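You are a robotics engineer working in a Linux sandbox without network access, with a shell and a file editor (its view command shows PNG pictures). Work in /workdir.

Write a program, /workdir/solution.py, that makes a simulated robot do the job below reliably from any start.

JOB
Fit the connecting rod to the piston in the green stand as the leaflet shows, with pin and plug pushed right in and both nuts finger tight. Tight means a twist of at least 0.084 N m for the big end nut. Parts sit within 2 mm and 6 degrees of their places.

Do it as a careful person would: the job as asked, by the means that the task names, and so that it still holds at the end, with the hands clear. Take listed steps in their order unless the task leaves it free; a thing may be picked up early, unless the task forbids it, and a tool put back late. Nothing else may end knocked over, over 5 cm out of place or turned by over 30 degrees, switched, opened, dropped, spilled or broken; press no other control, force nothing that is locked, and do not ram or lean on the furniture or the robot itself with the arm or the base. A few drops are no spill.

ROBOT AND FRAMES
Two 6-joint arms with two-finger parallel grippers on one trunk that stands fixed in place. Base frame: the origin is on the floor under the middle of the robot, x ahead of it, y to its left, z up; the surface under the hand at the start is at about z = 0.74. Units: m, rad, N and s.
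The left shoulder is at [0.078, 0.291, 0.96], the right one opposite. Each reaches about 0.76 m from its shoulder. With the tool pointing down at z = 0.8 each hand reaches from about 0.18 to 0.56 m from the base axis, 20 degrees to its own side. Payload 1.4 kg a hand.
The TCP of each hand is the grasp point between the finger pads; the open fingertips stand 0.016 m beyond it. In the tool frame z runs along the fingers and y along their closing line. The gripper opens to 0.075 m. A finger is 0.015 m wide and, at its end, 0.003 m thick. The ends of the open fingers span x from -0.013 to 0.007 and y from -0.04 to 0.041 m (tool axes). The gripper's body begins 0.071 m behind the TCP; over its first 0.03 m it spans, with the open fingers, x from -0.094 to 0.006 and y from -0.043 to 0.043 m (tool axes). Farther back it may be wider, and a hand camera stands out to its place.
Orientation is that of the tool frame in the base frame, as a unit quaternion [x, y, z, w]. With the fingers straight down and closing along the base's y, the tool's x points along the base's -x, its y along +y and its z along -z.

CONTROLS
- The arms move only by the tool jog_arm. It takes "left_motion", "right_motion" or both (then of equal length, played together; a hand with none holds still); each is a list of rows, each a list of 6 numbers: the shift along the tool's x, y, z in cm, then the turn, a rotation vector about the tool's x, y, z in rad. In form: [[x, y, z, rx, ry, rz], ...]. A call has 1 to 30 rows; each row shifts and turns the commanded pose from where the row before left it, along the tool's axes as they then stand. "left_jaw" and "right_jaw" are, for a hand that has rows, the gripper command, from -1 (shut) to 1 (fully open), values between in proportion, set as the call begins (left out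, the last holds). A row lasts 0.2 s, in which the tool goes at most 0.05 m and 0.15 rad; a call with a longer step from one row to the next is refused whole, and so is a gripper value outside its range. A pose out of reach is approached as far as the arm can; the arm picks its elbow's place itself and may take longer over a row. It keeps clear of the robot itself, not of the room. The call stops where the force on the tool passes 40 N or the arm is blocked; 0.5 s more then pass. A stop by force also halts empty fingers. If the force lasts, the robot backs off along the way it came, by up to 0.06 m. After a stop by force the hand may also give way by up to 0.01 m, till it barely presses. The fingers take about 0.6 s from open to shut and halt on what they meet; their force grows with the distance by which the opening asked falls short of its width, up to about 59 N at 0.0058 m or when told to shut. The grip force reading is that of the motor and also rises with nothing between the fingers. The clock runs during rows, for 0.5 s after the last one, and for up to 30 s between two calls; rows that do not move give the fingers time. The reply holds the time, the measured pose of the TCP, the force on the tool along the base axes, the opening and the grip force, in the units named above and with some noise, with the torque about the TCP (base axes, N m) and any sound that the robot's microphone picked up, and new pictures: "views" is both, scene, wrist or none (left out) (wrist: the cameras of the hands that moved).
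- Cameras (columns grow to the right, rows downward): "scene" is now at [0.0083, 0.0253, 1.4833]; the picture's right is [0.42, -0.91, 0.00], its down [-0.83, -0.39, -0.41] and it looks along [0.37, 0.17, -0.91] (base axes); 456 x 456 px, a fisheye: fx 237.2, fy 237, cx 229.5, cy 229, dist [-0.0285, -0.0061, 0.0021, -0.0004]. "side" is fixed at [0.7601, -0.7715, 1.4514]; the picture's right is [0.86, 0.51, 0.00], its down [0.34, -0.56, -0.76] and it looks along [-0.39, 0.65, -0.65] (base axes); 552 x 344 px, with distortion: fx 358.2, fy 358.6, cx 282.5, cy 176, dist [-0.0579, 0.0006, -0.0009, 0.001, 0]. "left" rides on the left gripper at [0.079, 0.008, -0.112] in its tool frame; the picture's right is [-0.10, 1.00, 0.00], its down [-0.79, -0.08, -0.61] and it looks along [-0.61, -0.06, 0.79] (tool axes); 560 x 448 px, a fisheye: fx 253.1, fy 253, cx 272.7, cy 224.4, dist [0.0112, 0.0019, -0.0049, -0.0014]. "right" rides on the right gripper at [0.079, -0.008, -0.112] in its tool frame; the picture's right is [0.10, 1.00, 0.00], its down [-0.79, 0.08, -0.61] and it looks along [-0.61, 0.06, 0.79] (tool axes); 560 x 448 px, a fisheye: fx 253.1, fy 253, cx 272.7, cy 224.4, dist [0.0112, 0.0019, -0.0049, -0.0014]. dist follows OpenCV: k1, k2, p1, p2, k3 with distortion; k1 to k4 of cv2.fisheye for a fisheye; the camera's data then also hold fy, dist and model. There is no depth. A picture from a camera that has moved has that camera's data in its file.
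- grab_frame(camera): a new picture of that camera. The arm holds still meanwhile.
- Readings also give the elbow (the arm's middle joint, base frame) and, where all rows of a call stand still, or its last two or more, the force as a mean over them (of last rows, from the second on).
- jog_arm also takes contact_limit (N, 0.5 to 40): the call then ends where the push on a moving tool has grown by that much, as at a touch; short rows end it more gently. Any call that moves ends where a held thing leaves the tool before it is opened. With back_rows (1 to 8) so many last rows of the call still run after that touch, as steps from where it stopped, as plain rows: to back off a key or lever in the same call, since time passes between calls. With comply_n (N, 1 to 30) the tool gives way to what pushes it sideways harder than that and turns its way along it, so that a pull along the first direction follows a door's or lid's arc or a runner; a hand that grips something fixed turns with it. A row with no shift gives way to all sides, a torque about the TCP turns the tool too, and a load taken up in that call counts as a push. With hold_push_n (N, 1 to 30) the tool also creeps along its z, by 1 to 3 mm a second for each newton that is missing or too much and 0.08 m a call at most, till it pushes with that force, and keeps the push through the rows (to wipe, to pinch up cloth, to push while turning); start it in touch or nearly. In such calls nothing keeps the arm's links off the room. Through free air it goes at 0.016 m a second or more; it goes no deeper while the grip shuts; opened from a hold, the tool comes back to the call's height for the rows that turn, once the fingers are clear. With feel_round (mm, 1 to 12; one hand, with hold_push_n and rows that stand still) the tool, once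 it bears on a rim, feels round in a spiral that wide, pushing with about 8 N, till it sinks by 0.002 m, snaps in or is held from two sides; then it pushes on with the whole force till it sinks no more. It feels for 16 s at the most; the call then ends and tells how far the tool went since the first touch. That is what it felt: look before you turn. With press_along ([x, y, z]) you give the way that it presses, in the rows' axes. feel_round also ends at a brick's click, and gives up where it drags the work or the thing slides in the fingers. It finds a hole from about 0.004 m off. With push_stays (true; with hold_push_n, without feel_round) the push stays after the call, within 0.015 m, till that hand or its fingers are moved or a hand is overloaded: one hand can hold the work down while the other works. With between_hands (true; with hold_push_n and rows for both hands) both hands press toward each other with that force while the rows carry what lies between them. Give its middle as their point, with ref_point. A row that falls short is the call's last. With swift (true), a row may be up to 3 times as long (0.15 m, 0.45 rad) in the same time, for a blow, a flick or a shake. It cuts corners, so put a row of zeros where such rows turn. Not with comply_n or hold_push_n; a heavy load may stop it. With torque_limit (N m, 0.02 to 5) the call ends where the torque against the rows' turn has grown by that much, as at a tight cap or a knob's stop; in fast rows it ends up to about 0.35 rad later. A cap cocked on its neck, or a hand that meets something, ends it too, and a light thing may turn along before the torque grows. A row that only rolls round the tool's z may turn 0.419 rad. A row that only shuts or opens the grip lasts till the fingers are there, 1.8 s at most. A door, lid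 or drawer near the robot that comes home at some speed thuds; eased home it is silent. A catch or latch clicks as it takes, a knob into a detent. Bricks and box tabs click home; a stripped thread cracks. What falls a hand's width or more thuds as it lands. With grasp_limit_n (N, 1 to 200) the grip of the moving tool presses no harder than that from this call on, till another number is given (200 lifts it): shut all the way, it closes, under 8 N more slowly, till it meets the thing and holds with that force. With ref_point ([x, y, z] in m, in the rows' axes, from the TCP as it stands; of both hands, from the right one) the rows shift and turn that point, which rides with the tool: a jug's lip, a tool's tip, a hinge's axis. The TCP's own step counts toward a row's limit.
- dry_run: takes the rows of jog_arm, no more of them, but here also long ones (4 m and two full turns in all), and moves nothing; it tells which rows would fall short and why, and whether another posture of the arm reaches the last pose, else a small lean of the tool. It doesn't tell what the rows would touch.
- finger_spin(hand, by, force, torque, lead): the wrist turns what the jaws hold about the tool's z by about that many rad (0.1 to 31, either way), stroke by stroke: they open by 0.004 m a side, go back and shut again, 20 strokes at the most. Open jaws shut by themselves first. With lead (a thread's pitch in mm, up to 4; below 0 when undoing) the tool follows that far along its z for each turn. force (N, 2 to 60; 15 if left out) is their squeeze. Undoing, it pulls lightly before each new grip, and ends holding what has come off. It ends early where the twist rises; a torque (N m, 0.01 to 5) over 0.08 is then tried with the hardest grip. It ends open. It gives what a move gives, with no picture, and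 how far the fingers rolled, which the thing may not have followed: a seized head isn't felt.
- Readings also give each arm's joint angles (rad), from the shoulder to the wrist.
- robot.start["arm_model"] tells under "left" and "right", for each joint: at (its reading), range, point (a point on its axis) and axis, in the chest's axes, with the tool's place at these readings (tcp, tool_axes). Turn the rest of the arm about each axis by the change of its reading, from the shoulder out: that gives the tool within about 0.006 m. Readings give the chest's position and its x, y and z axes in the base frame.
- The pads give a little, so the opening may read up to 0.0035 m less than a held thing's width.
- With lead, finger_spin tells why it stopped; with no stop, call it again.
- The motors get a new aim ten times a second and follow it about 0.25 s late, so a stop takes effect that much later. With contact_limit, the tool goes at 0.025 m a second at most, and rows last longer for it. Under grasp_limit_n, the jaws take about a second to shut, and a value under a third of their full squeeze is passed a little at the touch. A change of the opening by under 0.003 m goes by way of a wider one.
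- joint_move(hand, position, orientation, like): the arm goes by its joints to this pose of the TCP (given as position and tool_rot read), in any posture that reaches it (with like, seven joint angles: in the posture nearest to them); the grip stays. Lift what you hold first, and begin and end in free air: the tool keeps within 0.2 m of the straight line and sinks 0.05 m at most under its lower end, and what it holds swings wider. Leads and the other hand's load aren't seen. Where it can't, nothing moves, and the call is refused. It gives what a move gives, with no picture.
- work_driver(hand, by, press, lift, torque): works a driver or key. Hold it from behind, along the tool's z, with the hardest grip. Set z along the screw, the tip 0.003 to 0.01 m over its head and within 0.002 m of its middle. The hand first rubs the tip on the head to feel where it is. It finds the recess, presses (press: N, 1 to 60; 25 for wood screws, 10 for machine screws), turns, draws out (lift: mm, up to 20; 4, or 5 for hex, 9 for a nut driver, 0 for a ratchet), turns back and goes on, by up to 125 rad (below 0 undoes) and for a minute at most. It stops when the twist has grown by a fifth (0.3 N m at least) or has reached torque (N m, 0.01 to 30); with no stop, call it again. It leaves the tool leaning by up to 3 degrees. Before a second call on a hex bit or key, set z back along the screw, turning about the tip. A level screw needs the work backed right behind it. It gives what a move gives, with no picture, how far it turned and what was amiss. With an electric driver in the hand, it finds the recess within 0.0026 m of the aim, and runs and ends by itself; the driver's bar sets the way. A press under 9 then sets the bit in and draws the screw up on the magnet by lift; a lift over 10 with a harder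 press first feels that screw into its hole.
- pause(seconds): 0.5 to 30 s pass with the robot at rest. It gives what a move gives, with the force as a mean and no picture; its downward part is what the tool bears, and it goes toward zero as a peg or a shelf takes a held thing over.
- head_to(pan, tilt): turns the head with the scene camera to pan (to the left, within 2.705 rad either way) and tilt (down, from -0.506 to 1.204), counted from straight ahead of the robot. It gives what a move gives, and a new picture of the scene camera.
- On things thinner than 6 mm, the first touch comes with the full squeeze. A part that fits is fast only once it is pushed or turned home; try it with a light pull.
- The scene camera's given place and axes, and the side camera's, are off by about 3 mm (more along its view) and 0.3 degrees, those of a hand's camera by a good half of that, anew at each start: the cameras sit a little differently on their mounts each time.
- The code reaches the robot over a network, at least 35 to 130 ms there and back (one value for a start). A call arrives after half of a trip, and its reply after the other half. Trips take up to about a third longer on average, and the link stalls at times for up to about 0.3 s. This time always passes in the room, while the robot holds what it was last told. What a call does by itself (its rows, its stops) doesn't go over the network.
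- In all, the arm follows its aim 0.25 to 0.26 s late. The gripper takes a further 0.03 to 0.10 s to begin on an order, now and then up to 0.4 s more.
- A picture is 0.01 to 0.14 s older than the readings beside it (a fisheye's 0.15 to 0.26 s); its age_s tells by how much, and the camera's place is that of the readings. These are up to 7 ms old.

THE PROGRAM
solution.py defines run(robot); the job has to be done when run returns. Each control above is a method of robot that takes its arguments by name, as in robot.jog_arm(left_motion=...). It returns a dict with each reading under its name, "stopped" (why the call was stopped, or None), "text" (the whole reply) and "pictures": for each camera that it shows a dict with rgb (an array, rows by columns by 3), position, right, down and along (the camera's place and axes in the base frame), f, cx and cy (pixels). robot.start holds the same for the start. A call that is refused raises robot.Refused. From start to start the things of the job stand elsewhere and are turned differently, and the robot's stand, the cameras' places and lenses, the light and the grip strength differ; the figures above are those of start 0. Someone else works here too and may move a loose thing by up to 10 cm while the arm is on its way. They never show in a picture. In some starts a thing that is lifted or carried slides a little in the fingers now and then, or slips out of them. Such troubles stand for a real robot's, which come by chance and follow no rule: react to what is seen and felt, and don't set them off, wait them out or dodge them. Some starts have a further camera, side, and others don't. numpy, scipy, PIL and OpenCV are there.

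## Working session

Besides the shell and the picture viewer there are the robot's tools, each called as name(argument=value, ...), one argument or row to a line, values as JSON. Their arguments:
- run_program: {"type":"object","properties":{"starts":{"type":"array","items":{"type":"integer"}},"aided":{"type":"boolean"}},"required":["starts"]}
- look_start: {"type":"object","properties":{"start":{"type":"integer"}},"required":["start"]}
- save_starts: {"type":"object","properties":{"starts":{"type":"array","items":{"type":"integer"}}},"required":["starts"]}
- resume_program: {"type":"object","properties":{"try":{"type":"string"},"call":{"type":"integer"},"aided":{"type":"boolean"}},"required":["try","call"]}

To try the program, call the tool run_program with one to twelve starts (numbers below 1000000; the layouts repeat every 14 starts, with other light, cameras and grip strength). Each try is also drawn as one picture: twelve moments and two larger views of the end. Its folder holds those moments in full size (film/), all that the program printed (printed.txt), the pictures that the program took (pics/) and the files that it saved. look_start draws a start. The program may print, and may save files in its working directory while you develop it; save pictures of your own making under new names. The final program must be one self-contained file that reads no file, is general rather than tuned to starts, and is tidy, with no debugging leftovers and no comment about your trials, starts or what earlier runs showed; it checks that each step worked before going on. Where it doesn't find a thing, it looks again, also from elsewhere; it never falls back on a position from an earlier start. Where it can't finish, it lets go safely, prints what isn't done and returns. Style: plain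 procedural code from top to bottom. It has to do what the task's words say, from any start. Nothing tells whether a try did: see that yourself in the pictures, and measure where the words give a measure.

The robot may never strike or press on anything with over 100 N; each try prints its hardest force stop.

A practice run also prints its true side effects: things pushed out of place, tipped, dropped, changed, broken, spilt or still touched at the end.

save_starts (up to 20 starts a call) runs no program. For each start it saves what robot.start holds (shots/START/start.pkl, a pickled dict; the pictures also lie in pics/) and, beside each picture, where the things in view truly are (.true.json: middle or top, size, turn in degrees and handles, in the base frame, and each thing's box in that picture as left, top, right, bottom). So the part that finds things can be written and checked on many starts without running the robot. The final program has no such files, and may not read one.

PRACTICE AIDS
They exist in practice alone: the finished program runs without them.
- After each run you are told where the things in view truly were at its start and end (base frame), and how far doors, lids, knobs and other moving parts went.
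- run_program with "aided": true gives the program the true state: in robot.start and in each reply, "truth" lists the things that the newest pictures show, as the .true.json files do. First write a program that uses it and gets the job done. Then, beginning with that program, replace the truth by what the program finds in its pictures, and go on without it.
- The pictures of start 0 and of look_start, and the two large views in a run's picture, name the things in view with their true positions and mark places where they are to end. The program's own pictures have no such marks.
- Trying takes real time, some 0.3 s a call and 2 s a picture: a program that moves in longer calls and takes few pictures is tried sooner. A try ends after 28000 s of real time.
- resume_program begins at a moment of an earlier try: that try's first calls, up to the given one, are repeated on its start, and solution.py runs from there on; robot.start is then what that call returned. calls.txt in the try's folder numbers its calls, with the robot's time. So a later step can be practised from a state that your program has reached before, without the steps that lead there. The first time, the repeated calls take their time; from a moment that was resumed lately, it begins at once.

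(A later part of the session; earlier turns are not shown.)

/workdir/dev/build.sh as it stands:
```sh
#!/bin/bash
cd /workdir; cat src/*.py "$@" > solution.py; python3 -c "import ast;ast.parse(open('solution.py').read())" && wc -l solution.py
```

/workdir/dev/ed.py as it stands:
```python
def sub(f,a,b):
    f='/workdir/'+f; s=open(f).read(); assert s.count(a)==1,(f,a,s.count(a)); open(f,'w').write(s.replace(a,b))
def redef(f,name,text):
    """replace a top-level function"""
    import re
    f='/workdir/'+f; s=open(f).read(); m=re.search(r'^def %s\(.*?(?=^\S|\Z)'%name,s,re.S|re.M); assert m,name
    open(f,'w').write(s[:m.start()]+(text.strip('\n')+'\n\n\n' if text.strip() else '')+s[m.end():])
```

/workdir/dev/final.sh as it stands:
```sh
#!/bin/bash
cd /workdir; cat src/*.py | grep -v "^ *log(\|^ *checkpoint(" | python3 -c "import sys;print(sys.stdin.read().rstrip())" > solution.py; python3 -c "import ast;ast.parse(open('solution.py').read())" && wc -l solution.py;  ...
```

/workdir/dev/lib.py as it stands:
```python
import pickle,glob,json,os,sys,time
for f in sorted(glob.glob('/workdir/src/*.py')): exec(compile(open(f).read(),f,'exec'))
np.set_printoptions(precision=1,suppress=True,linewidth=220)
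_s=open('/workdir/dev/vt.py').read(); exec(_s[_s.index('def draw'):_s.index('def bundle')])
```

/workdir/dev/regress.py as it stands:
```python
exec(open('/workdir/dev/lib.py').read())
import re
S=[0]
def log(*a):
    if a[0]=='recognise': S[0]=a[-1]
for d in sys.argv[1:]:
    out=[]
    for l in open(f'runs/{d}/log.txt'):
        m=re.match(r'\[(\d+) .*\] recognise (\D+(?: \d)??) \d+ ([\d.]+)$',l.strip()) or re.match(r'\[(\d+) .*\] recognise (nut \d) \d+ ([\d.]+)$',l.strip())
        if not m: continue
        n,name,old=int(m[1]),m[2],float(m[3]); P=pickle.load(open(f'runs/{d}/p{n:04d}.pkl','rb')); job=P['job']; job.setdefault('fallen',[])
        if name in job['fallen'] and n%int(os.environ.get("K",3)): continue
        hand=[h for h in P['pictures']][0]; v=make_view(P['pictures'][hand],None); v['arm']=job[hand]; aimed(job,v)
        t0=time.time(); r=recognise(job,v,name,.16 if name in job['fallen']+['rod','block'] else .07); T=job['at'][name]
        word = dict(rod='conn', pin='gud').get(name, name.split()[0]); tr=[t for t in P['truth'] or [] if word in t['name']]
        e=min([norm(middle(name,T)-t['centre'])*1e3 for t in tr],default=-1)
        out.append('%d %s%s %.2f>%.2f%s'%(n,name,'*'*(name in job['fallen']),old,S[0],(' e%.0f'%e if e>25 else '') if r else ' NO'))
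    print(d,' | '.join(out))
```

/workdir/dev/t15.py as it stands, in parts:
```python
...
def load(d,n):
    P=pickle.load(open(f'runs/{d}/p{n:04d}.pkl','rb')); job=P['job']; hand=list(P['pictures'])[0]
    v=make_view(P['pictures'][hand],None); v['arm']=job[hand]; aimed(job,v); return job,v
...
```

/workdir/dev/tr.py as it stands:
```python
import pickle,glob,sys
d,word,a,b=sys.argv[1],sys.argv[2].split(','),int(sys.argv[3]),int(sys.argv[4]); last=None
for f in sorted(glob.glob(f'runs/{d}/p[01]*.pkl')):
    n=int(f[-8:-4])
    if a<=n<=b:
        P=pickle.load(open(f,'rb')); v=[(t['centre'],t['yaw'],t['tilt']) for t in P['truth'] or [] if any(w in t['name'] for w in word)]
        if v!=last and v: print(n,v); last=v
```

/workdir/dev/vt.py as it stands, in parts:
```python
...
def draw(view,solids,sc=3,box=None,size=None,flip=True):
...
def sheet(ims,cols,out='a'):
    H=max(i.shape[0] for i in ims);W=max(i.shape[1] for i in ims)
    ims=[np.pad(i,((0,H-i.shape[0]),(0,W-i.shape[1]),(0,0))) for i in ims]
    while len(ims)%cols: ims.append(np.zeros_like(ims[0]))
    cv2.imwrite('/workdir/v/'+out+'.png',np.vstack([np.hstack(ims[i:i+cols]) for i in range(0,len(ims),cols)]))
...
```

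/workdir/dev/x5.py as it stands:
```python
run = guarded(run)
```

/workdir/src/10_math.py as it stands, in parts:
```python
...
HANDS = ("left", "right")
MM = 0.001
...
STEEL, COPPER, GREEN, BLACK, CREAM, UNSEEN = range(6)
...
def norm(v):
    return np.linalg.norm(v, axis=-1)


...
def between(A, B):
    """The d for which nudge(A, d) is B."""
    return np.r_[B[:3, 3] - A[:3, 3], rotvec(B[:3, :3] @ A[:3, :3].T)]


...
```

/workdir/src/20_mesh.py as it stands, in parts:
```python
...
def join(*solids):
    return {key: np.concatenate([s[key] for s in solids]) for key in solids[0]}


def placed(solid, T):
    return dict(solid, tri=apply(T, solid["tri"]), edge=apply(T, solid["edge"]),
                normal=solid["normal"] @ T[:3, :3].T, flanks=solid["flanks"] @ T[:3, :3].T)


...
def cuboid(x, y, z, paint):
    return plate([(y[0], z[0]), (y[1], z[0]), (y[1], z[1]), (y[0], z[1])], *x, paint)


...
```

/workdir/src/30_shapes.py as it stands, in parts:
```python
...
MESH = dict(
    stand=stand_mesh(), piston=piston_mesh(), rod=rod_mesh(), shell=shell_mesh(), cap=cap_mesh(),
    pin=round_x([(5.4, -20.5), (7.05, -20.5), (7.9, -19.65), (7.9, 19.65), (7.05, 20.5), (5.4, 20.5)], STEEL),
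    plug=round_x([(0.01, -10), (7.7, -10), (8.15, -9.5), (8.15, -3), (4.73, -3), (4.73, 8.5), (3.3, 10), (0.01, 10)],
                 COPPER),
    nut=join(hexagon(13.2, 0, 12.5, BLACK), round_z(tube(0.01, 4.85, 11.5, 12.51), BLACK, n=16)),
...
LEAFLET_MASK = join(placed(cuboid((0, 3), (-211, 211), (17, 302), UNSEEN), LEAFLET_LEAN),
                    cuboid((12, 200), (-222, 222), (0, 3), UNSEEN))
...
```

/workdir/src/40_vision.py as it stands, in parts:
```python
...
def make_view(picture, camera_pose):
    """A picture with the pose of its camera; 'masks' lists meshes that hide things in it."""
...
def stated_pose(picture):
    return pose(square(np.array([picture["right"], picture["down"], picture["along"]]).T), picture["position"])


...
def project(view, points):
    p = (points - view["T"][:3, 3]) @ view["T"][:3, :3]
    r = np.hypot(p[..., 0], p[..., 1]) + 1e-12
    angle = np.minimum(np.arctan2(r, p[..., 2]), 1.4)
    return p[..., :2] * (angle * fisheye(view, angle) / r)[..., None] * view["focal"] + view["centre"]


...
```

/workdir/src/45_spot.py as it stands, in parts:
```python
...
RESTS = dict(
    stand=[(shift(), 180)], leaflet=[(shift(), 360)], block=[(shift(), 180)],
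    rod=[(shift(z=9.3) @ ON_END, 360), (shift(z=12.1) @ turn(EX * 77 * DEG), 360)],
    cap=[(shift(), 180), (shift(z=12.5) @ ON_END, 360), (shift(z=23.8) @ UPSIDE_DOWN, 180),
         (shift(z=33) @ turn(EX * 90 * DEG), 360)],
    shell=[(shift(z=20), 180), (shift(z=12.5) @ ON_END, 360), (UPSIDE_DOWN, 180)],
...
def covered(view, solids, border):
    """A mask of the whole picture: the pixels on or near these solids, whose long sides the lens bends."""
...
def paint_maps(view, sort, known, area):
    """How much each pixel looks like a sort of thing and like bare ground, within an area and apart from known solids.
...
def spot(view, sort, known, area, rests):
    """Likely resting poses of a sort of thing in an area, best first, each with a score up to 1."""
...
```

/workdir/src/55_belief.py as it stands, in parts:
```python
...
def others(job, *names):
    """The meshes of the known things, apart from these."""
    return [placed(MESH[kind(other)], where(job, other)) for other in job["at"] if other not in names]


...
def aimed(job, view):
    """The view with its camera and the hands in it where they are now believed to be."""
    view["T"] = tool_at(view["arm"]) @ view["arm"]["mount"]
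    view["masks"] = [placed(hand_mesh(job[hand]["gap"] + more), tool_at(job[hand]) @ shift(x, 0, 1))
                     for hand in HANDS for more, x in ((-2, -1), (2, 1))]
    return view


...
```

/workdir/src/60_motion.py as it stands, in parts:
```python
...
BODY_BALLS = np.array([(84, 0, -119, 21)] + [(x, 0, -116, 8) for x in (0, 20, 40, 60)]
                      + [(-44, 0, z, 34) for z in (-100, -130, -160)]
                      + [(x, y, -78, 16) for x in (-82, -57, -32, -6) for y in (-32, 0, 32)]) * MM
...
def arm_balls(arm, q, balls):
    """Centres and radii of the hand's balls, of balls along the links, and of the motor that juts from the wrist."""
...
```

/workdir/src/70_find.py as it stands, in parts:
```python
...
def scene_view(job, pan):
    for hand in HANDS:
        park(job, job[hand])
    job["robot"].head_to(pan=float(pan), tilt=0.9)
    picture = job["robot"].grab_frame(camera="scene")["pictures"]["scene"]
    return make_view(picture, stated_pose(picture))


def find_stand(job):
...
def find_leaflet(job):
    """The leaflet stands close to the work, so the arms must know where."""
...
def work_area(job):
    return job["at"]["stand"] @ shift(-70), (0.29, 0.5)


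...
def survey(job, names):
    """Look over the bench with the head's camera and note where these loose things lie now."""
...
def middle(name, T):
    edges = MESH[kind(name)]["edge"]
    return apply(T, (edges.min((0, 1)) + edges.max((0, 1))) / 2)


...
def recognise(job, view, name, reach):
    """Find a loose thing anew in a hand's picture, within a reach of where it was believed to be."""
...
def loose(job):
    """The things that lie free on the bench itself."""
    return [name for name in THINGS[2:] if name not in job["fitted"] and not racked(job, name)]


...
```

View /workdir/v/a.png

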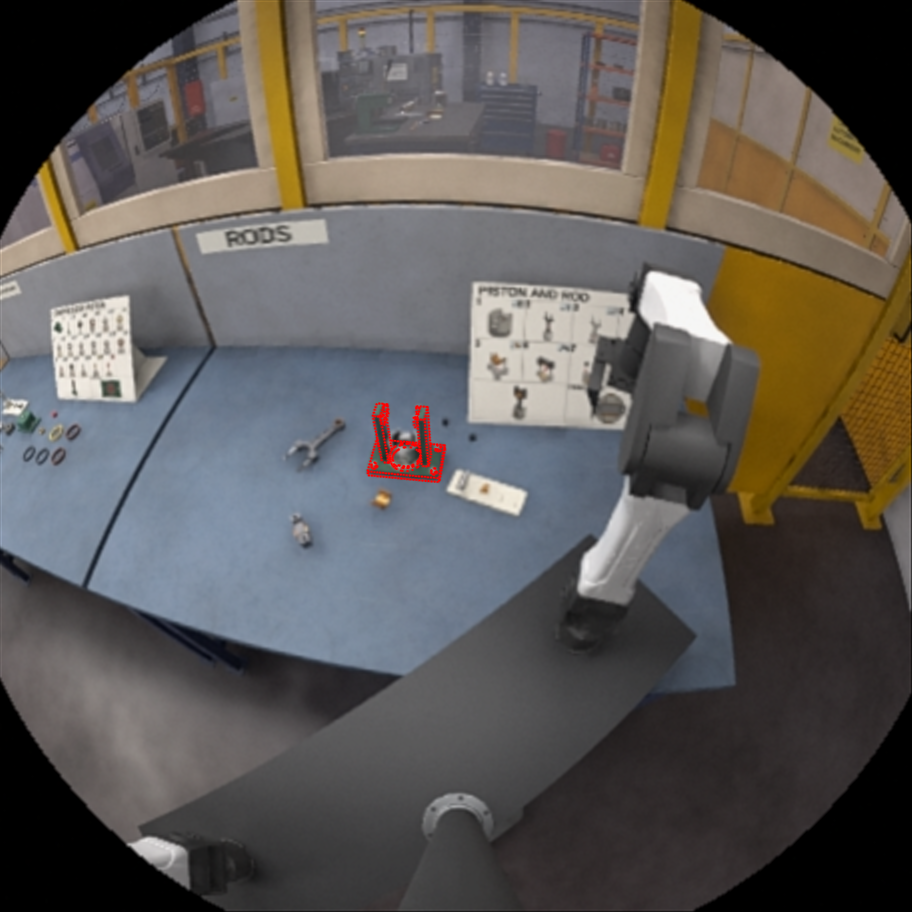

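```bash
cd /workdir && sed -n 48,100p runs/045_start157/log.txt | cut -c1-150; cat > dev/t22.py <<'E'
exec(open('/workdir/dev/lib.py').read())
log=print
ims=[]
for d,n in (('045_start157',10),('045_start157',56),('044_start143',10)):
    P=pickle.load(open('runs/%s/p%04d.pkl'%(d,n),'rb')); job=P['job']; pic=P['pictures']['scene']; v=make_view(pic,stated_pose(pic))
    job['leaflet']=placed(LEAFLET_MASK,job['furniture'][-1][0])
    known=[job['leaflet']]+[placed(MESH[k],job['at'][k]) for k in ('stand','piston')]
    print([(round(s,2),np.round(middle('rod',T)[:2]*1e3)) for s,T in spot(v,'rod',known,work_area(job),RESTS['rod'][:1])])
    s,g=paint_maps(v,'rod',known,work_area(job))
    ims.append(draw(dict(v,image=np.dstack([s,g,0*s])*255+1),known[1:2],box=[80,150,400,390],size=(480,360),flip=False))
for n in (62,64,70):
    P=pickle.load(open('runs/045_start157/p%04d.pkl'%n,'rb')); job=P['job']; hand=list(P['pictures'])[0]
    v=make_view(P['pictures'][hand],None); v['arm']=job[hand]; aimed(job,v)
    r=recognise(job,v,'rod',0.16); px=project(v,middle('rod',job['at']['rod']))
    ims.append(draw(v,[placed(MESH['rod'],job['at']['rod'])],box=[px[0]-160,px[1]-120,px[0]+160,px[1]+120],size=(480,360),flip=True))
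sheet(ims,3)
E
python3 dev/t22.py
```

```text
[62 136s 228s]   fit ['rod'] 0.52 [ -8.8  -3.5  -0.1   0.   -0.  -37.6]
[62 136s 228s]   fit ['rod'] 0.46 [ -11.8   -3.3   -4.     0.     0.  -145.4]
[62 136s 229s]   fit ['rod'] 0.26 [ -1.3  -1.6  -0.4  -0.    0.  -47.1]
[62 136s 243s]   fit ['rod'] 0.30 [-3.6 -1.6 -0.4  0.   0.  -2. ]
[62 136s 243s]   fit ['rod'] 0.33 [-7.2 -3.5 -4.3  0.   0.  42.2]
[62 136s 244s]   fit ['rod'] 0.34 [-12.5  -7.1  -4.6   0.    0.  -62.6]
[62 136s 245s] recognise rod 1 0.548788
[62 136s 245s]   fit ['rod'] 0.52 [-1.   0.4 -0.8 15.   8.2  2.8]
[62 136s 245s]   fit ['rod'] 0.52 [-1.   0.3 -0.8 15.4  7.3  1.9]
[64 150s 260s]   fit ['rod'] 0.32 [ 3.4 -1.6 -0.9 -0.   0.  64.7]
[64 150s 260s]   fit ['rod'] 0.33 [ 4.1 -2.3 -2.8 -0.   0.  16. ]
[64 150s 260s]   fit ['rod'] 0.36 [ -0.3  -5.3  -3.9   0.    0.  -63.4]
[64 150s 265s]   fit ['rod'] 0.23 [ 2.1  9.1  0.4 -0.  -0.  43.7]
[64 150s 266s]   fit ['rod'] 0.22 [ 0.1  0.3 -1.2  0.   0.  -6.7]
[64 150s 266s]   fit ['rod'] 0.24 [-2.6 -4.8  2.1  0.   0.  -2.7]
[64 150s 267s] recognise rod 1 0.38349015
[67 171s 287s]   fit ['rod'] 0.33 [ -7.4   2.6  -3.5   0.   -0.  -13.5]
[67 171s 287s]   fit ['rod'] 0.31 [ -6.2   3.1  -1.4  -0.    0.  -43.5]
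[67 171s 288s]   fit ['rod'] 0.31 [ -9.7   4.7  -3.1  -0.    0.  110.2]
[67 171s 288s] recognise rod 1 0.79018104
[67 171s 288s]   fit ['rod'] 0.81 [-0.7  2.1 -0.2 15.5  6.8  5.6]
[70 186s 308s]   fit ['rod'] 0.36 [-0.1 -0.7  3.4  0.  -0.  71.3]
[70 186s 308s]   fit ['rod'] 0.49 [ 2.4 -0.7  1.3  0.   0.  38.6]
[70 186s 308s]   fit ['rod'] 0.49 [ -4.6  -2.3   1.5   0.    0.  -66.5]
[70 186s 313s]   fit ['rod'] 0.26 [-1.3 -2.3  4.8 -0.  -0.  20.9]
[70 186s 314s]   fit ['rod'] 0.25 [-4.7 -3.9  5.1 -0.  -0.  34.8]
[70 186s 314s]   fit ['rod'] 0.29 [ -4.5 -15.1   2.   -0.    0.  -57.9]
[70 186s 315s] recognise rod 1 0.5486283
[70 186s 315s]   fit ['rod'] 0.52 [-2.8  2.3  1.7 12.2  2.8  5.2]
[70 186s 316s]   fit ['rod'] 0.53 [-2.8  2.3  1.7 12.9  3.5  5.9]
[70 186s 317s] plan rod right 3.3 [-0.7  0.4  0.5  0.4] []
[73 201s 331s]   fit ['rod'] 0.59 [-1.9  1.3  0.9 -0.7  0.1  0.6]
[73 201s 331s]   fit ['rod'] 0.59 [-1.8  1.3  0.9 -1.8  1.5  0.8]
[76 206s 336s]   trim True 2 [0.7 0.5 0.9]
[77 207s 337s]   trim True 0 [0.2 0.2 0.4]
[78 209s 340s]   shut 55.9 [ 1.4 -0.2 -0.5]
[79 212s 343s] grasp rod right 55.9 [-1.4  0.   0.5  0.   0.   0. ]
[87 231s 368s]   fit ['block'] 0.61 [-0.9 -4.2 -0.7 -0.9 -0.2  8.9]
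[87 231s 368s]   fit ['block'] 0.61 [-1.  -3.9 -0.4 -2.8 -0.8  8.3]
[87 231s 371s]   fit ['rod'] 0.29 [ 4.5 -0.4 -1.   0.  -0.  73.5]
[87 231s 372s]   fit ['rod'] 0.45 [  5.5  16.3  -5.9   0.   -0.  -20. ]
[87 231s 372s]   fit ['rod'] 0.27 [-0.7  0.1 -1.2  0.  -0.  -0.8]
[87 231s 375s] recognise rod 2 0.8567259
[87 231s 376s]   fit ['rod'] 0.80 [  0.    0.   -0.4  -4.6 -26.8  -0.7]
[89 241s 386s]   fit ['block'] 0.45 [ 0.7  0.5  0.1 -0.3 -0.5  0.7]
[89 241s 386s]   fit ['block'] 0.48 [ 1.2 -0.2 -0.8 -0.  -0.4 -0.2]
[89 241s 389s]   fit ['rod'] 0.38 [15.2 18.7 -0.1  0.  -0.  47.6]
[89 241s 389s]   fit ['rod'] 0.44 [ 5.  14.7  0.5  0.   0.  15.7]
[89 241s 389s]   fit ['rod'] 0.28 [ -2.7  -0.1   5.7  -0.   -0.  -36.6]
[89 241s 393s] recognise rod 2 0.84386384
[89 241s 393s]   fit ['rod'] 0.77 [ 0.1  0.4 -0.  14.7  2.9  1. ]
[89 241s 393s] plan rod right 0.5 None 0.48086435945147676
[92 254s 405s]   fit ['rod'] 0.65 [-0.3  0.5 -0.8  3.8  4.2 -3.2]
[(0.38, array([ 358., -435.])), (0.35, array([ 390., -414.])), (0.28, array([534., -76.])), (0.27, array([ 498., -222.])), (0.21, array([ 153., -241.])), (0.2, array([ 155., -556.]))]
[(0.4, array([ 352., -437.])), (0.35, array([ 431., -381.])), (0.28, array([587., -85.])), (0.25, array([ 479., -257.])), (0.24, array([ 161., -233.])), (0.2, array([ 167., -306.]))]
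[(0.39, array([ 343., -415.])), (0.36, array([ 391., -416.])), (0.3, array([536., -73.])), (0.27, array([ 501., -220.])), (0.2, array([ 186., -420.])), (0.2, array([ 152., -243.]))]
recognise rod 1 0.5489252
recognise rod 1 0.38349113
recognise rod 1 0.54862773
```

View /workdir/v/a.png

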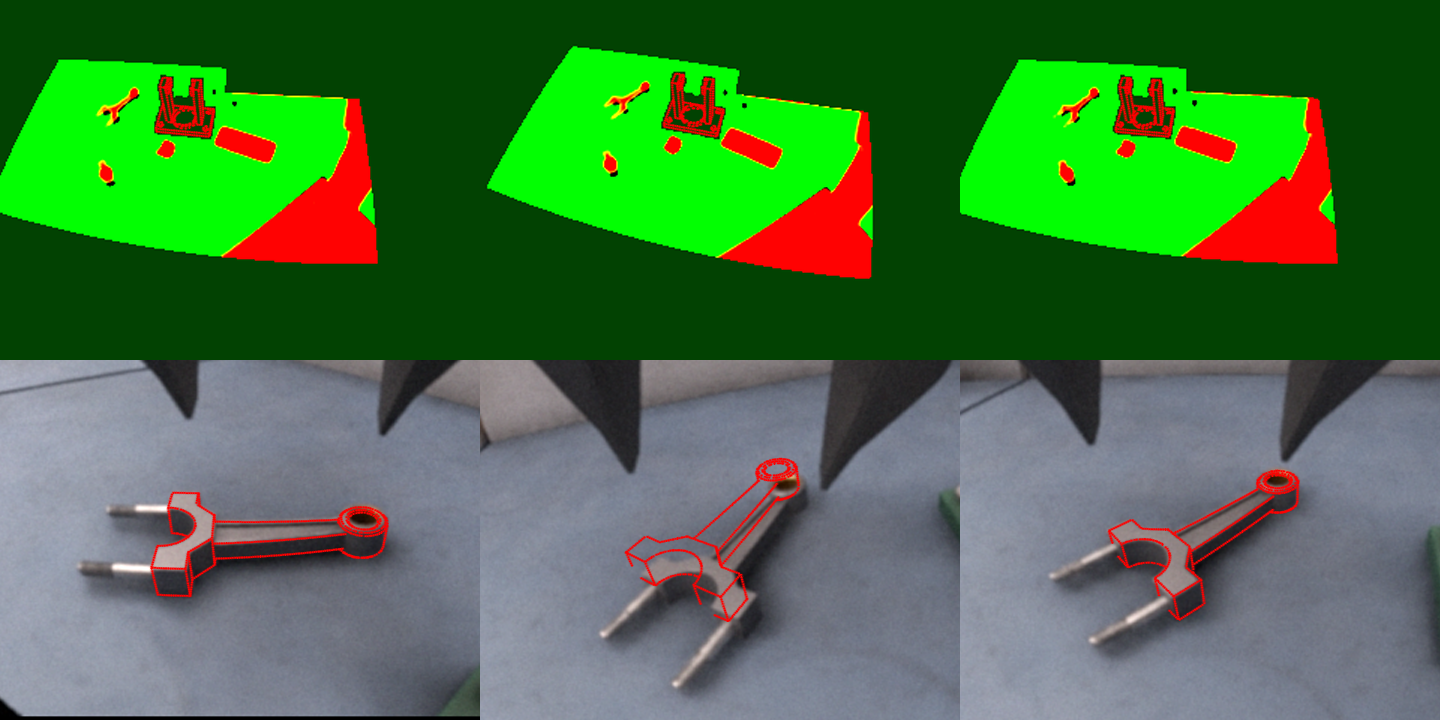

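```bash
cd /workdir && cat src/20_mesh.py | sed -n 1,70p; python3 - <<'E'
exec(open('dev/ed.py').read())
redef('src/70_find.py','scene_view','''def scene_view(job, pan):
    """A picture from the head's camera, with the arms out of the way and the robot itself masked."""
    chest, trunk = job["furniture"][0]
    robot = [placed(cuboid(*zip(*trunk), UNSEEN), chest)]
    for hand in HANDS:
        park(job, job[hand])
        robot += [cuboid(*np.add.outer(centre, [-radius, radius]) / MM, UNSEEN)
                  for centre, radius in zip(*arm_balls(job[hand], job[hand]["q"], BODY_BALLS))]
    job["robot"].head_to(pan=float(pan), tilt=0.9)
    picture = job["robot"].grab_frame(camera="scene")["pictures"]["scene"]
    return dict(make_view(picture, stated_pose(picture)), masks=[join(*robot)])
''')
E
cat > dev/t21.py <<'E'
exec(open('/workdir/dev/lib.py').read())
out=[]
def log(*a): out.append(a[2])
park=lambda *a:None
class R:
    def head_to(s,**k): pass
    def grab_frame(s,**k): return s.P
ims=[]
for d in sorted(glob.glob('runs/04[45]_start*')):
    fs=[]
    for f in sorted(glob.glob(d+'/p00[01]*.pkl')):
        P=pickle.load(open(f,'rb'))
        if 'scene' in P['pictures']: fs.append(P)
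        else: break
    old=P['job']; job=fs[0]['job']; job['robot']=R(); out.clear(); t=time.time()
    job['robot'].P=fs[-5]; find_stand(job); job['robot'].P=fs[-3]; find_leaflet(job); job['robot'].P=fs[-1]
    survey(job,loose(job))
    nuts=[min(norm(middle(n,job['at'][n])[:2]-t['centre'][:2]) for t in fs[-1]['truth']+[dict(name='nut',centre=[0,0,0])] if 'nut' in t['name']) for n in ('nut 1','nut 2')]
    print(d[-12:],out,[round(norm(middle(n,job['at'][n])-middle(n,old['at'][n]))*1e3) if n in job['at'] and n in old['at'] else None for n in ['stand']+loose(job)],between(job['furniture'][-1][0],old['furniture'][-1][0])[[0,1,5]]*1e3,'%.1f'%(time.time()-t))
    if d[-3:] in ('157','158','160'):
        v=scene_view(job,0); m=covered(v,v['masks'],4); v['image'][m]*=[1,0.5,0.5]
        ims.append(draw(dict(v,masks=[]),others(job),box=[0,0,456,456],size=(500,500),flip=False))
sheet(ims,3)
E
python3 dev/t21.py
```

```text
# ---------------------------------------------------------------- meshes

def loft(rings, paint, closed=False):
    """A solid whose skin runs through a row of equal polygons (mm): its triangles and its edges."""
    rings = np.asarray(rings, float) * MM
    n, m = rings.shape[:2]
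    corners = rings.reshape(-1, 3)
    faces = [[i * m + j, i * m + (j + 1) % m, (i + 1) % n * m + (j + 1) % m, (i + 1) % n * m + j]
             for i in range(n if closed else n - 1) for j in range(m)]
    if not closed:
        faces += [list(range(m))[::-1], list(range((n - 1) * m, n * m))]
    owner = np.array([k for k, f in enumerate(faces) for _ in f[2:]])
    tri = corners[[[f[0], f[i], f[i + 1]] for f in faces for i in range(1, len(f) - 1)]]
    area = np.cross(tri[:, 1] - tri[:, 0], tri[:, 2] - tri[:, 0]) * np.sign(np.linalg.det(tri).sum())
    normal = np.zeros((len(faces), 3))
    np.add.at(normal, owner, area / MM ** 2)
    normal = unit(normal)
    sides = {}
    for k, f in enumerate(faces):
        for a, b in zip(f, f[1:] + f[:1]):
            sides.setdefault((min(a, b), max(a, b)), []).append(k)
    return dict(tri=tri, normal=normal[owner], sign=np.sign((area * normal[owner]).sum(1)),
                tri_paint=np.full(len(tri), paint), edge=corners[list(sides)],
                flanks=normal[list(sides.values())], paint=np.full(len(sides), paint))


def join(*solids):
    return {key: np.concatenate([s[key] for s in solids]) for key in solids[0]}


def placed(solid, T):
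    return dict(solid, tri=apply(T, solid["tri"]), edge=apply(T, solid["edge"]),
                normal=solid["normal"] @ T[:3, :3].T, flanks=solid["flanks"] @ T[:3, :3].T)


def plate(outline, x0, x1, paint):
    """An outline in y and z, drawn out along x."""
    return loft([[(x, y, z) for y, z in outline] for x in (x0, x1)], paint)


def cuboid(x, y, z, paint):
    return plate([(y[0], z[0]), (y[1], z[0]), (y[1], z[1]), (y[0], z[1])], *x, paint)


def round_z(profile, paint, at=(0, 0), n=24):
    """A profile in radius and z, turned about an upright axis."""
    return loft([[(at[0] + r * np.cos(a), at[1] + r * np.sin(a), z) for r, z in profile]
                 for a in np.arange(n) * 2 * np.pi / n], paint, closed=True)


def round_x(profile, paint, half=0):
    """A profile in radius and x, turned about x: all round, or its upper (1) or lower (-1) half."""
    angles = np.linspace(0, half * np.pi, 17) if half else np.arange(24) * np.pi / 12
    return loft([[(x, r * np.cos(a), r * np.sin(a)) for r, x in profile] for a in angles], paint, closed=not half)


def tube(inner, outer, start, end):
    return [(inner, start), (outer, start), (outer, end), (inner, end)]


def hexagon(flats, z0, z1, paint, at=(0, 0), phase=0.0):
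    r = flats / np.sqrt(3)
    return loft([[(at[0] + r * np.cos(a), at[1] + r * np.sin(a), z) for a in phase + np.arange(6) * np.pi / 3]
                 for z in (z0, z1)], paint)


def mirrored(half):
    return half + [(-y, z) for y, z in half[::-1]]


044_start140 [2, 1, 1, 1, 2, 1] [0, 0, 0, 0, 0, 0, 0] [0. 0. 0.] 3.7
044_start141 [2, 1, 1, 1, 2, 1] [0, 0, 0, 0, 0, 0, 0] [0. 0. 0.] 4.5
044_start142 [2, 1, 2, 1, 2, 1] [0, 0, 0, 3, 0, 0, 0] [0. 0. 0.] 4.3
044_start143 [2, 2, 1, 1, 2, 1] [0, None, 0, 0, 0, 2, 0] [-0.1  0.3 -1.9] 3.8
044_start144 [2, 1, 1, 1, 2, 1] [0, 0, 0, 0, 0, 3, 0] [0. 0. 0.] 4.0
044_start145 [2, 1, 1, 1, 2, 1] [0, 0, 0, 0, 0, 3, 0] [0. 0. 0.] 3.9
044_start146 [2, 1, 2, 2, 2, 1] [0, 0, 3, 0, 156, 156, 0] [0. 0. 0.] 4.1
044_start147 [2, 1, 1, 1, 2, 1] [0, 0, 0, 0, 0, 0, 0] [0. 0. 0.] 3.9
044_start148 [2, 1, 1, 2, 2, 1] [0, 0, 0, 0, 0, 0, 0] [0. 0. 0.] 4.4
044_start149 [2, 1, 1, 2, 2, 1] [0, 0, 0, 0, 0, 2, 0] [0. 0. 0.] 4.4
044_start150 [2, 1, 1, 1, 2, 1] [0, 0, 0, 0, 0, 5, 0] [0. 0. 0.] 3.7
044_start152 [2, 2, 1, 2, 2, 1] [0, 0, 0, 0, 0, 2, 0] [0. 0. 0.] 4.4
045_start153 [2, 1, 1, 1, 2, 1] [0, 0, 14, 0, 0, 0, 0] [0. 0. 0.] 4.3
045_start154 [2, 1, 1, 1, 2, 1] [0, 0, 0, 0, 0, 0, 0] [0. 0. 0.] 4.2
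045_start155 [2, 1, 1, 2, 2, 1] [0, 0, 0, 0, 0, 0, 0] [0. 0. 0.] 4.4
045_start156 [2, 1, 2, 1, 2, 1] [0, 0, 1, 0, 0, 0, 0] [0. 0. 0.] 4.5
045_start157 [2, 2, 1, 1, 2, 1] [0, None, 0, 0, 73, 294, 0] [ 0.  -0.1  1.1] 3.4
045_start158 [2, 1, 1, 1, 2, 1] [0, 0, 0, 0, 143, 143, 0] [0. 0. 0.] 3.7
045_start159 [2, 1, 1, 1, 2, 1] [0, 0, 0, 0, 0, 0, 0] [0. 0. 0.] 3.9
045_start160 [2, 1, 1, 2, 3, 1] [0, 0, 0, 0, 155, 155, 0] [0. 0. 0.] 4.2
045_start161 [2, 1, 1, 2, 2, 1] [0, 0, 0, 0, 0, 0, 0] [0. 0. 0.] 3.7
045_start162 [2, 1, 1, 2, 2, 1] [0, 0, 13, 2, 0, 0, 0] [0. 0. 0.] 4.1
045_start163 [2, 1, 1, 2, 2, 1] [0, 0, 0, 0, 0, 0, 0] [0. 0. 0.] 4.1
045_start164 [2, 1, 1, 1, 2, 1] [0, 0, 0, 0, 0, 0, 0] [0. 0. 0.] 4.0
```

View /workdir/v/a.png

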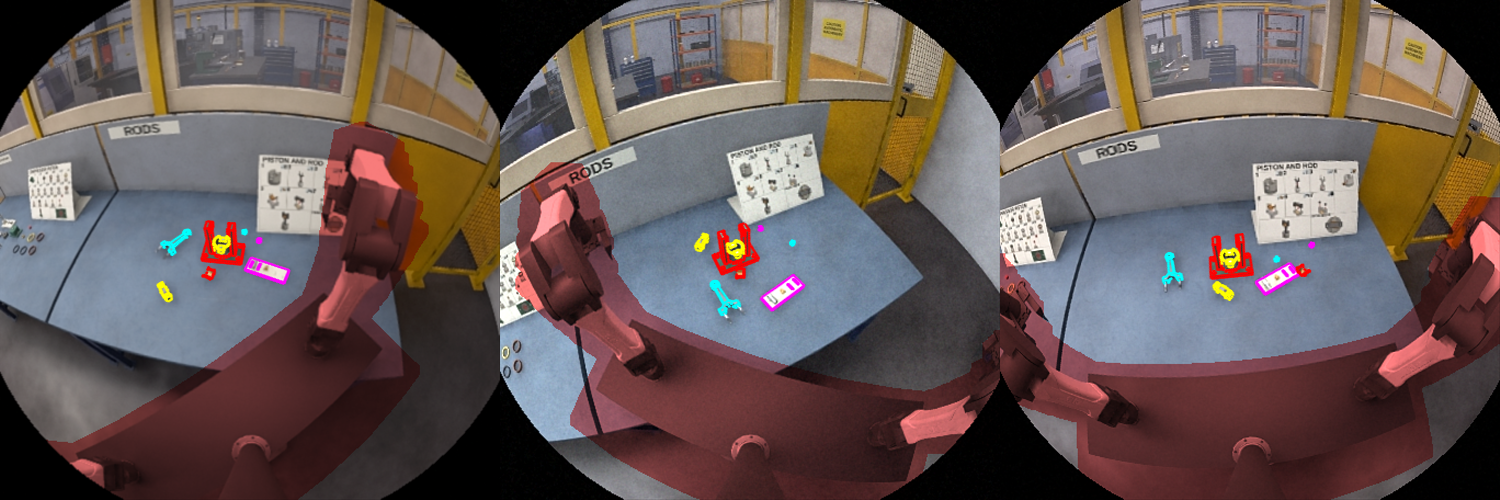

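```bash
cd /workdir && dev/final.sh && dev/build.sh dev/practice.py dev/x5.py && (timeout 500 python3 dev/mock.py 3 2>&1 | tail -5); timeout 300 python3 dev/regress.py 045_start161 045_start158
```

```text
2071 solution.py
unused ['run']
2160 solution.py
3 3s 191 398.3 ['rod right 3.4*', 'rod right 0.4', 'pin right 0.8', 'plug right 0.5', 'shell right 0.4', 'cap right 0.6', 'nut 1 right 0.6', 'nut 2 right 0.8']
045_start161 56 rod 0.92>0.92 | 74 rod 0.92>0.92 | 110 block 1.01>1.01 | 168 block 0.97>0.97 | 226 shell 1.02>1.02 | 253 cap 0.89>0.89 | 291 nut 1 0.76>0.76 | 458 nut 2 0.78>0.77 | 484 nut 2 0.00>0.00 NO | 491 nut 2 0.86>0.86
045_start158 57 rod 0.91>0.91 | 120 block 0.87>0.87 | 166 block 0.98>0.98 | 209 shell 0.00>0.00 NO | 215 shell 0.97>0.97 | 239 cap 0.81>0.81 | 261 cap 0.91>0.91 | 298 nut 1 0.74>0.74 | 305 nut 1 0.83>0.83 | 312 nut 1 0.81>0.81 | 319 nut 1 0.86>0.86 | 494 nut 2 0.78>0.76 | 520 nut 2 0.90>0.90
```

```bash
cd /workdir && awk -F'[][ ]' '$2>=455 && $2<=510' runs/045_start161/log.txt | cut -c1-200 | grep -v "trim True"; python3 dev/tr.py 045_start161 nut 450 510;  awk '$1>=460 && $1<=484' runs/045_start161/trace.txt | cut -c1-170
```

```text
[455 977s 1551s]   fit ['stand'] 0.68 [ 0.9  0.2  1.  -0.8 -1.8  0.4]
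[455 977s 1551s]   fit ['piston'] 0.69 [0.3 0.3 0.2 0.6 0.1 0.9]
[455 977s 1551s]   fit ['plug'] 0.79 [ 0.7 -0.1  0.1 -0.8  1.2  0.2]
[455 977s 1551s] in_work plug True [ 0.5 -0.   0.1] [-0.1  0.1 -0. ] [([0.601, 0.15, 0.786], -89.0, 87)]
[455 977s 1551s]   copper 0.8933016
[455 977s 1551s] CHECKPOINT plugin
[455 977s 1551s] CHECKPOINT plugdone
[458 991s 1565s] recognise nut 2 1 0.77596635
[458 991s 1565s]   fit ['nut'] 0.69 [-0.3 -0.2  0.4  0.  -0.5 -6.4]
[458 991s 1571s] plan nut 2 right 2.5 [-0.7 -0.1  0.7  0.5] []
[461 1000s 1581s]   fit ['nut'] 0.72 [ 0.2  0.5 -0.7 -0.7  0.4 -5. ]
[471 1013s 1591s]   trim False 9 [2.2 0.7 2.9]
[473 1016s 1595s]   shut 13.7 [1.1 0.2 1. ]
[474 1019s 1599s] grasp nut 2 right 13.7 [-1.1  0.  -1.   0.   0.   0. ]
[484 1046s 1626s] recognise nut 2 1 0
[488 1055s 1640s] survey block 2 2 [492.4 -52.8 740. ]
[488 1055s 1640s] survey nut 2 1 0 [504.2 135.3 740. ]
[491 1064s 1650s] recognise nut 2 1 0.8598501
[491 1064s 1650s]   fit ['nut'] 0.80 [  0.1  -0.4   0.4   0.1   0.9 -10.4]
[491 1064s 1650s] plan nut 2 left 0.6 None 0.5808760875781716
[494 1077s 1662s]   fit ['nut'] 0.75 [ 2.4 -0.3  0.1 -0.6 -2.5  2.5]
[497 1080s 1668s]   fit ['nut'] 0.78 [ 1.1 -0.1  0.2 -0.1 -1.1 -8.5]
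[505 1092s 1678s]   shut 12.200000000000001 [-0.6 -0.3  0.5]
[506 1094s 1681s] grasp nut 2 left 12.200000000000001 [ 0.6  0.  -0.5  0.   0.   0. ]
[507 1094s 1683s]   fit ['nut'] 0.62 [  0.6  -0.6  -0.5 -14.1 -12.4 -13.5]
[507 1094s 1683s] CHECKPOINT nut 2
[510 1100s 1693s]   fit ['stand'] 0.72 [ 0.6  0.4  0.6  0.  -1.3  1.2]
[510 1100s 1693s]   fit ['nut'] 0.71 [  0.7  -0.3  -0.1  -9.1 -12.5  -6.1]
455 [([0.62, 0.176, 0.921], 172.0, 0), ([0.669, -0.094, 0.746], 72.0, 0)]
484 [([0.62, 0.176, 0.921], 172.0, 0), ([0.497, 0.124, 0.746], 53.0, 0)]
507 [([0.62, 0.176, 0.921], 172.0, 0), ([0.495, 0.124, 0.778], 53.0, 1)]
510 [([0.62, 0.176, 0.921], 172.0, 0), ([0.621, 0.125, 0.958], 74.0, 0)]
460 j0 r tip 49.7 -244.2 32.8 | dq -2 1 -3 2 -0 -0 | e 0 -5 -8 -1 2 -3 | g 30.2 0 | F -0 -0 0
462 j10 r tip 51.4 -246.8 7.5 | dq -4 53 -1 -52 7 1 | e 2 -9 -0 -4 0 0 | g 30.2 0 | F -0 -0 0
463 j2 r tip 50.2 -243.5 7.3 | dq 1 0 0 -0 -14 0 | e -0 -34 -3 0 -8 -0 | g 30.2 0 | F 3 0 -1
464 j2 r tip 51.7 -242.8 13.1 | dq 1 -10 2 0 -0 0 | e -0 -27 -4 0 12 -0 | g 30.2 0 | F 6 2 -1
465 j2 r tip 49.6 -242.4 7.3 | dq 3 10 -1 1 4 -0 | e -2 24 -1 -1 12 0 | g 30.2 0 | F -3 -1 1
466 j2 r tip 49.9 -242.1 6.9 | dq 3 4 -7 4 8 0 | e -2 -37 5 -4 12 -0 | g 30.2 0 | F 0 0 -0
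467 j2 r tip 51.0 -245.2 7.3 | dq -1 -2 3 -2 11 -0 | e 0 -36 -5 2 10 0 | g 30.2 0 | F 3 -0 -2
468 j2 r tip 51.3 -245.2 7.4 | dq -1 1 -2 1 0 0 | e 0 -39 -1 -0 -11 -0 | g 30.2 0 | F 3 1 -1
469 j2 r tip 53.3 -244.4 15.3 | dq -1 -15 6 -3 -1 -0 | e 0 -27 -8 22 -13 0 | g 30.2 0 | F 5 2 -2
470 j2 r tip 50.3 -243.7 12.3 | dq 1 -4 17 -8 -4 0 | e -0 38 -19 8 -11 -0 | g 30.2 0 | F -0 -0 1
471 j2 r tip 53.3 -243.4 12.5 | dq 0 1 7 -24 2 0 | e -0 34 -9 -0 10 -0 | g 30.2 0 | F -0 0 1
472 j2 r tip 50.8 -244.0 8.2 | dq 0 -0 14 -7 -0 -0 | e -0 -1 -16 7 0 0 | g 30.2 0 | F 3 1 -2
473 j5 r tip 51.0 -244.0 8.1 | dq 0 1 -2 0 -1 0 | e -0 -2 -14 7 1 0 | g 13.7 29 | F 2 1 -0
474 j12 r tip 50.1 -243.5 39.6 | dq -1 -49 -40 103 -7 0 | e -0 -2 -8 -1 2 -0 | g 13.7 28 | F -2 -1 0
475 j12 r tip -88.4 -105.0 36.4 | dq 393 -208 399 -102 432 495 | e 2 -0 -12 7 9 5 | g 13.7 28 | F 0 -1 -1
476 j10 r tip -91.5 -106.0 8.0 | dq 5 57 5 -46 9 6 | e -1 -5 -9 -6 1 -0 | g 13.7 29 | F -2 -2 -0
477 j2 r tip -90.8 -105.5 9.0 | dq -0 -0 -3 0 0 -0 | e 0 -1 0 -0 -0 0 | g 13.7 28 | F -1 -1 -1
478 j2 r tip -90.9 -105.3 9.0 | dq 0 -0 0 -0 -0 0 | e -0 -1 -2 0 0 -0 | g 13.7 28 | F -2 -2 -0
479 j6 r tip -90.8 -105.3 9.2 | dq 0 -0 -0 -0 0 -0 | e -0 -1 -2 0 0 0 | g 27.4 0 | F -1 -1 0
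480 j7 r tip -88.7 -102.8 42.5 | dq -0 -60 -24 76 -0 0 | e -0 -6 8 -4 -0 -1 | g 27.4 0 | F 1 1 0
481 j29 r tip -389.2 -710.3 245.5 | dq -1682 -961 481 848 -422 -441 | e 3 6 -8 -7 2 7 | g 27.4 0 | F -0 1 -1
482 j30 l tip -87.0 -130.2 52.9 | dq -1494 1190 -1124 -90 27 188 | e 10 0 -8 21 3 5 | g 74.5 0 | F -2 2 1
483 j4 l tip -88.0 -126.2 50.5 | dq 6 9 -10 16 4 4 | e 4 -8 2 5 -0 1 | g 74.5 0 | F -2 1 0
```

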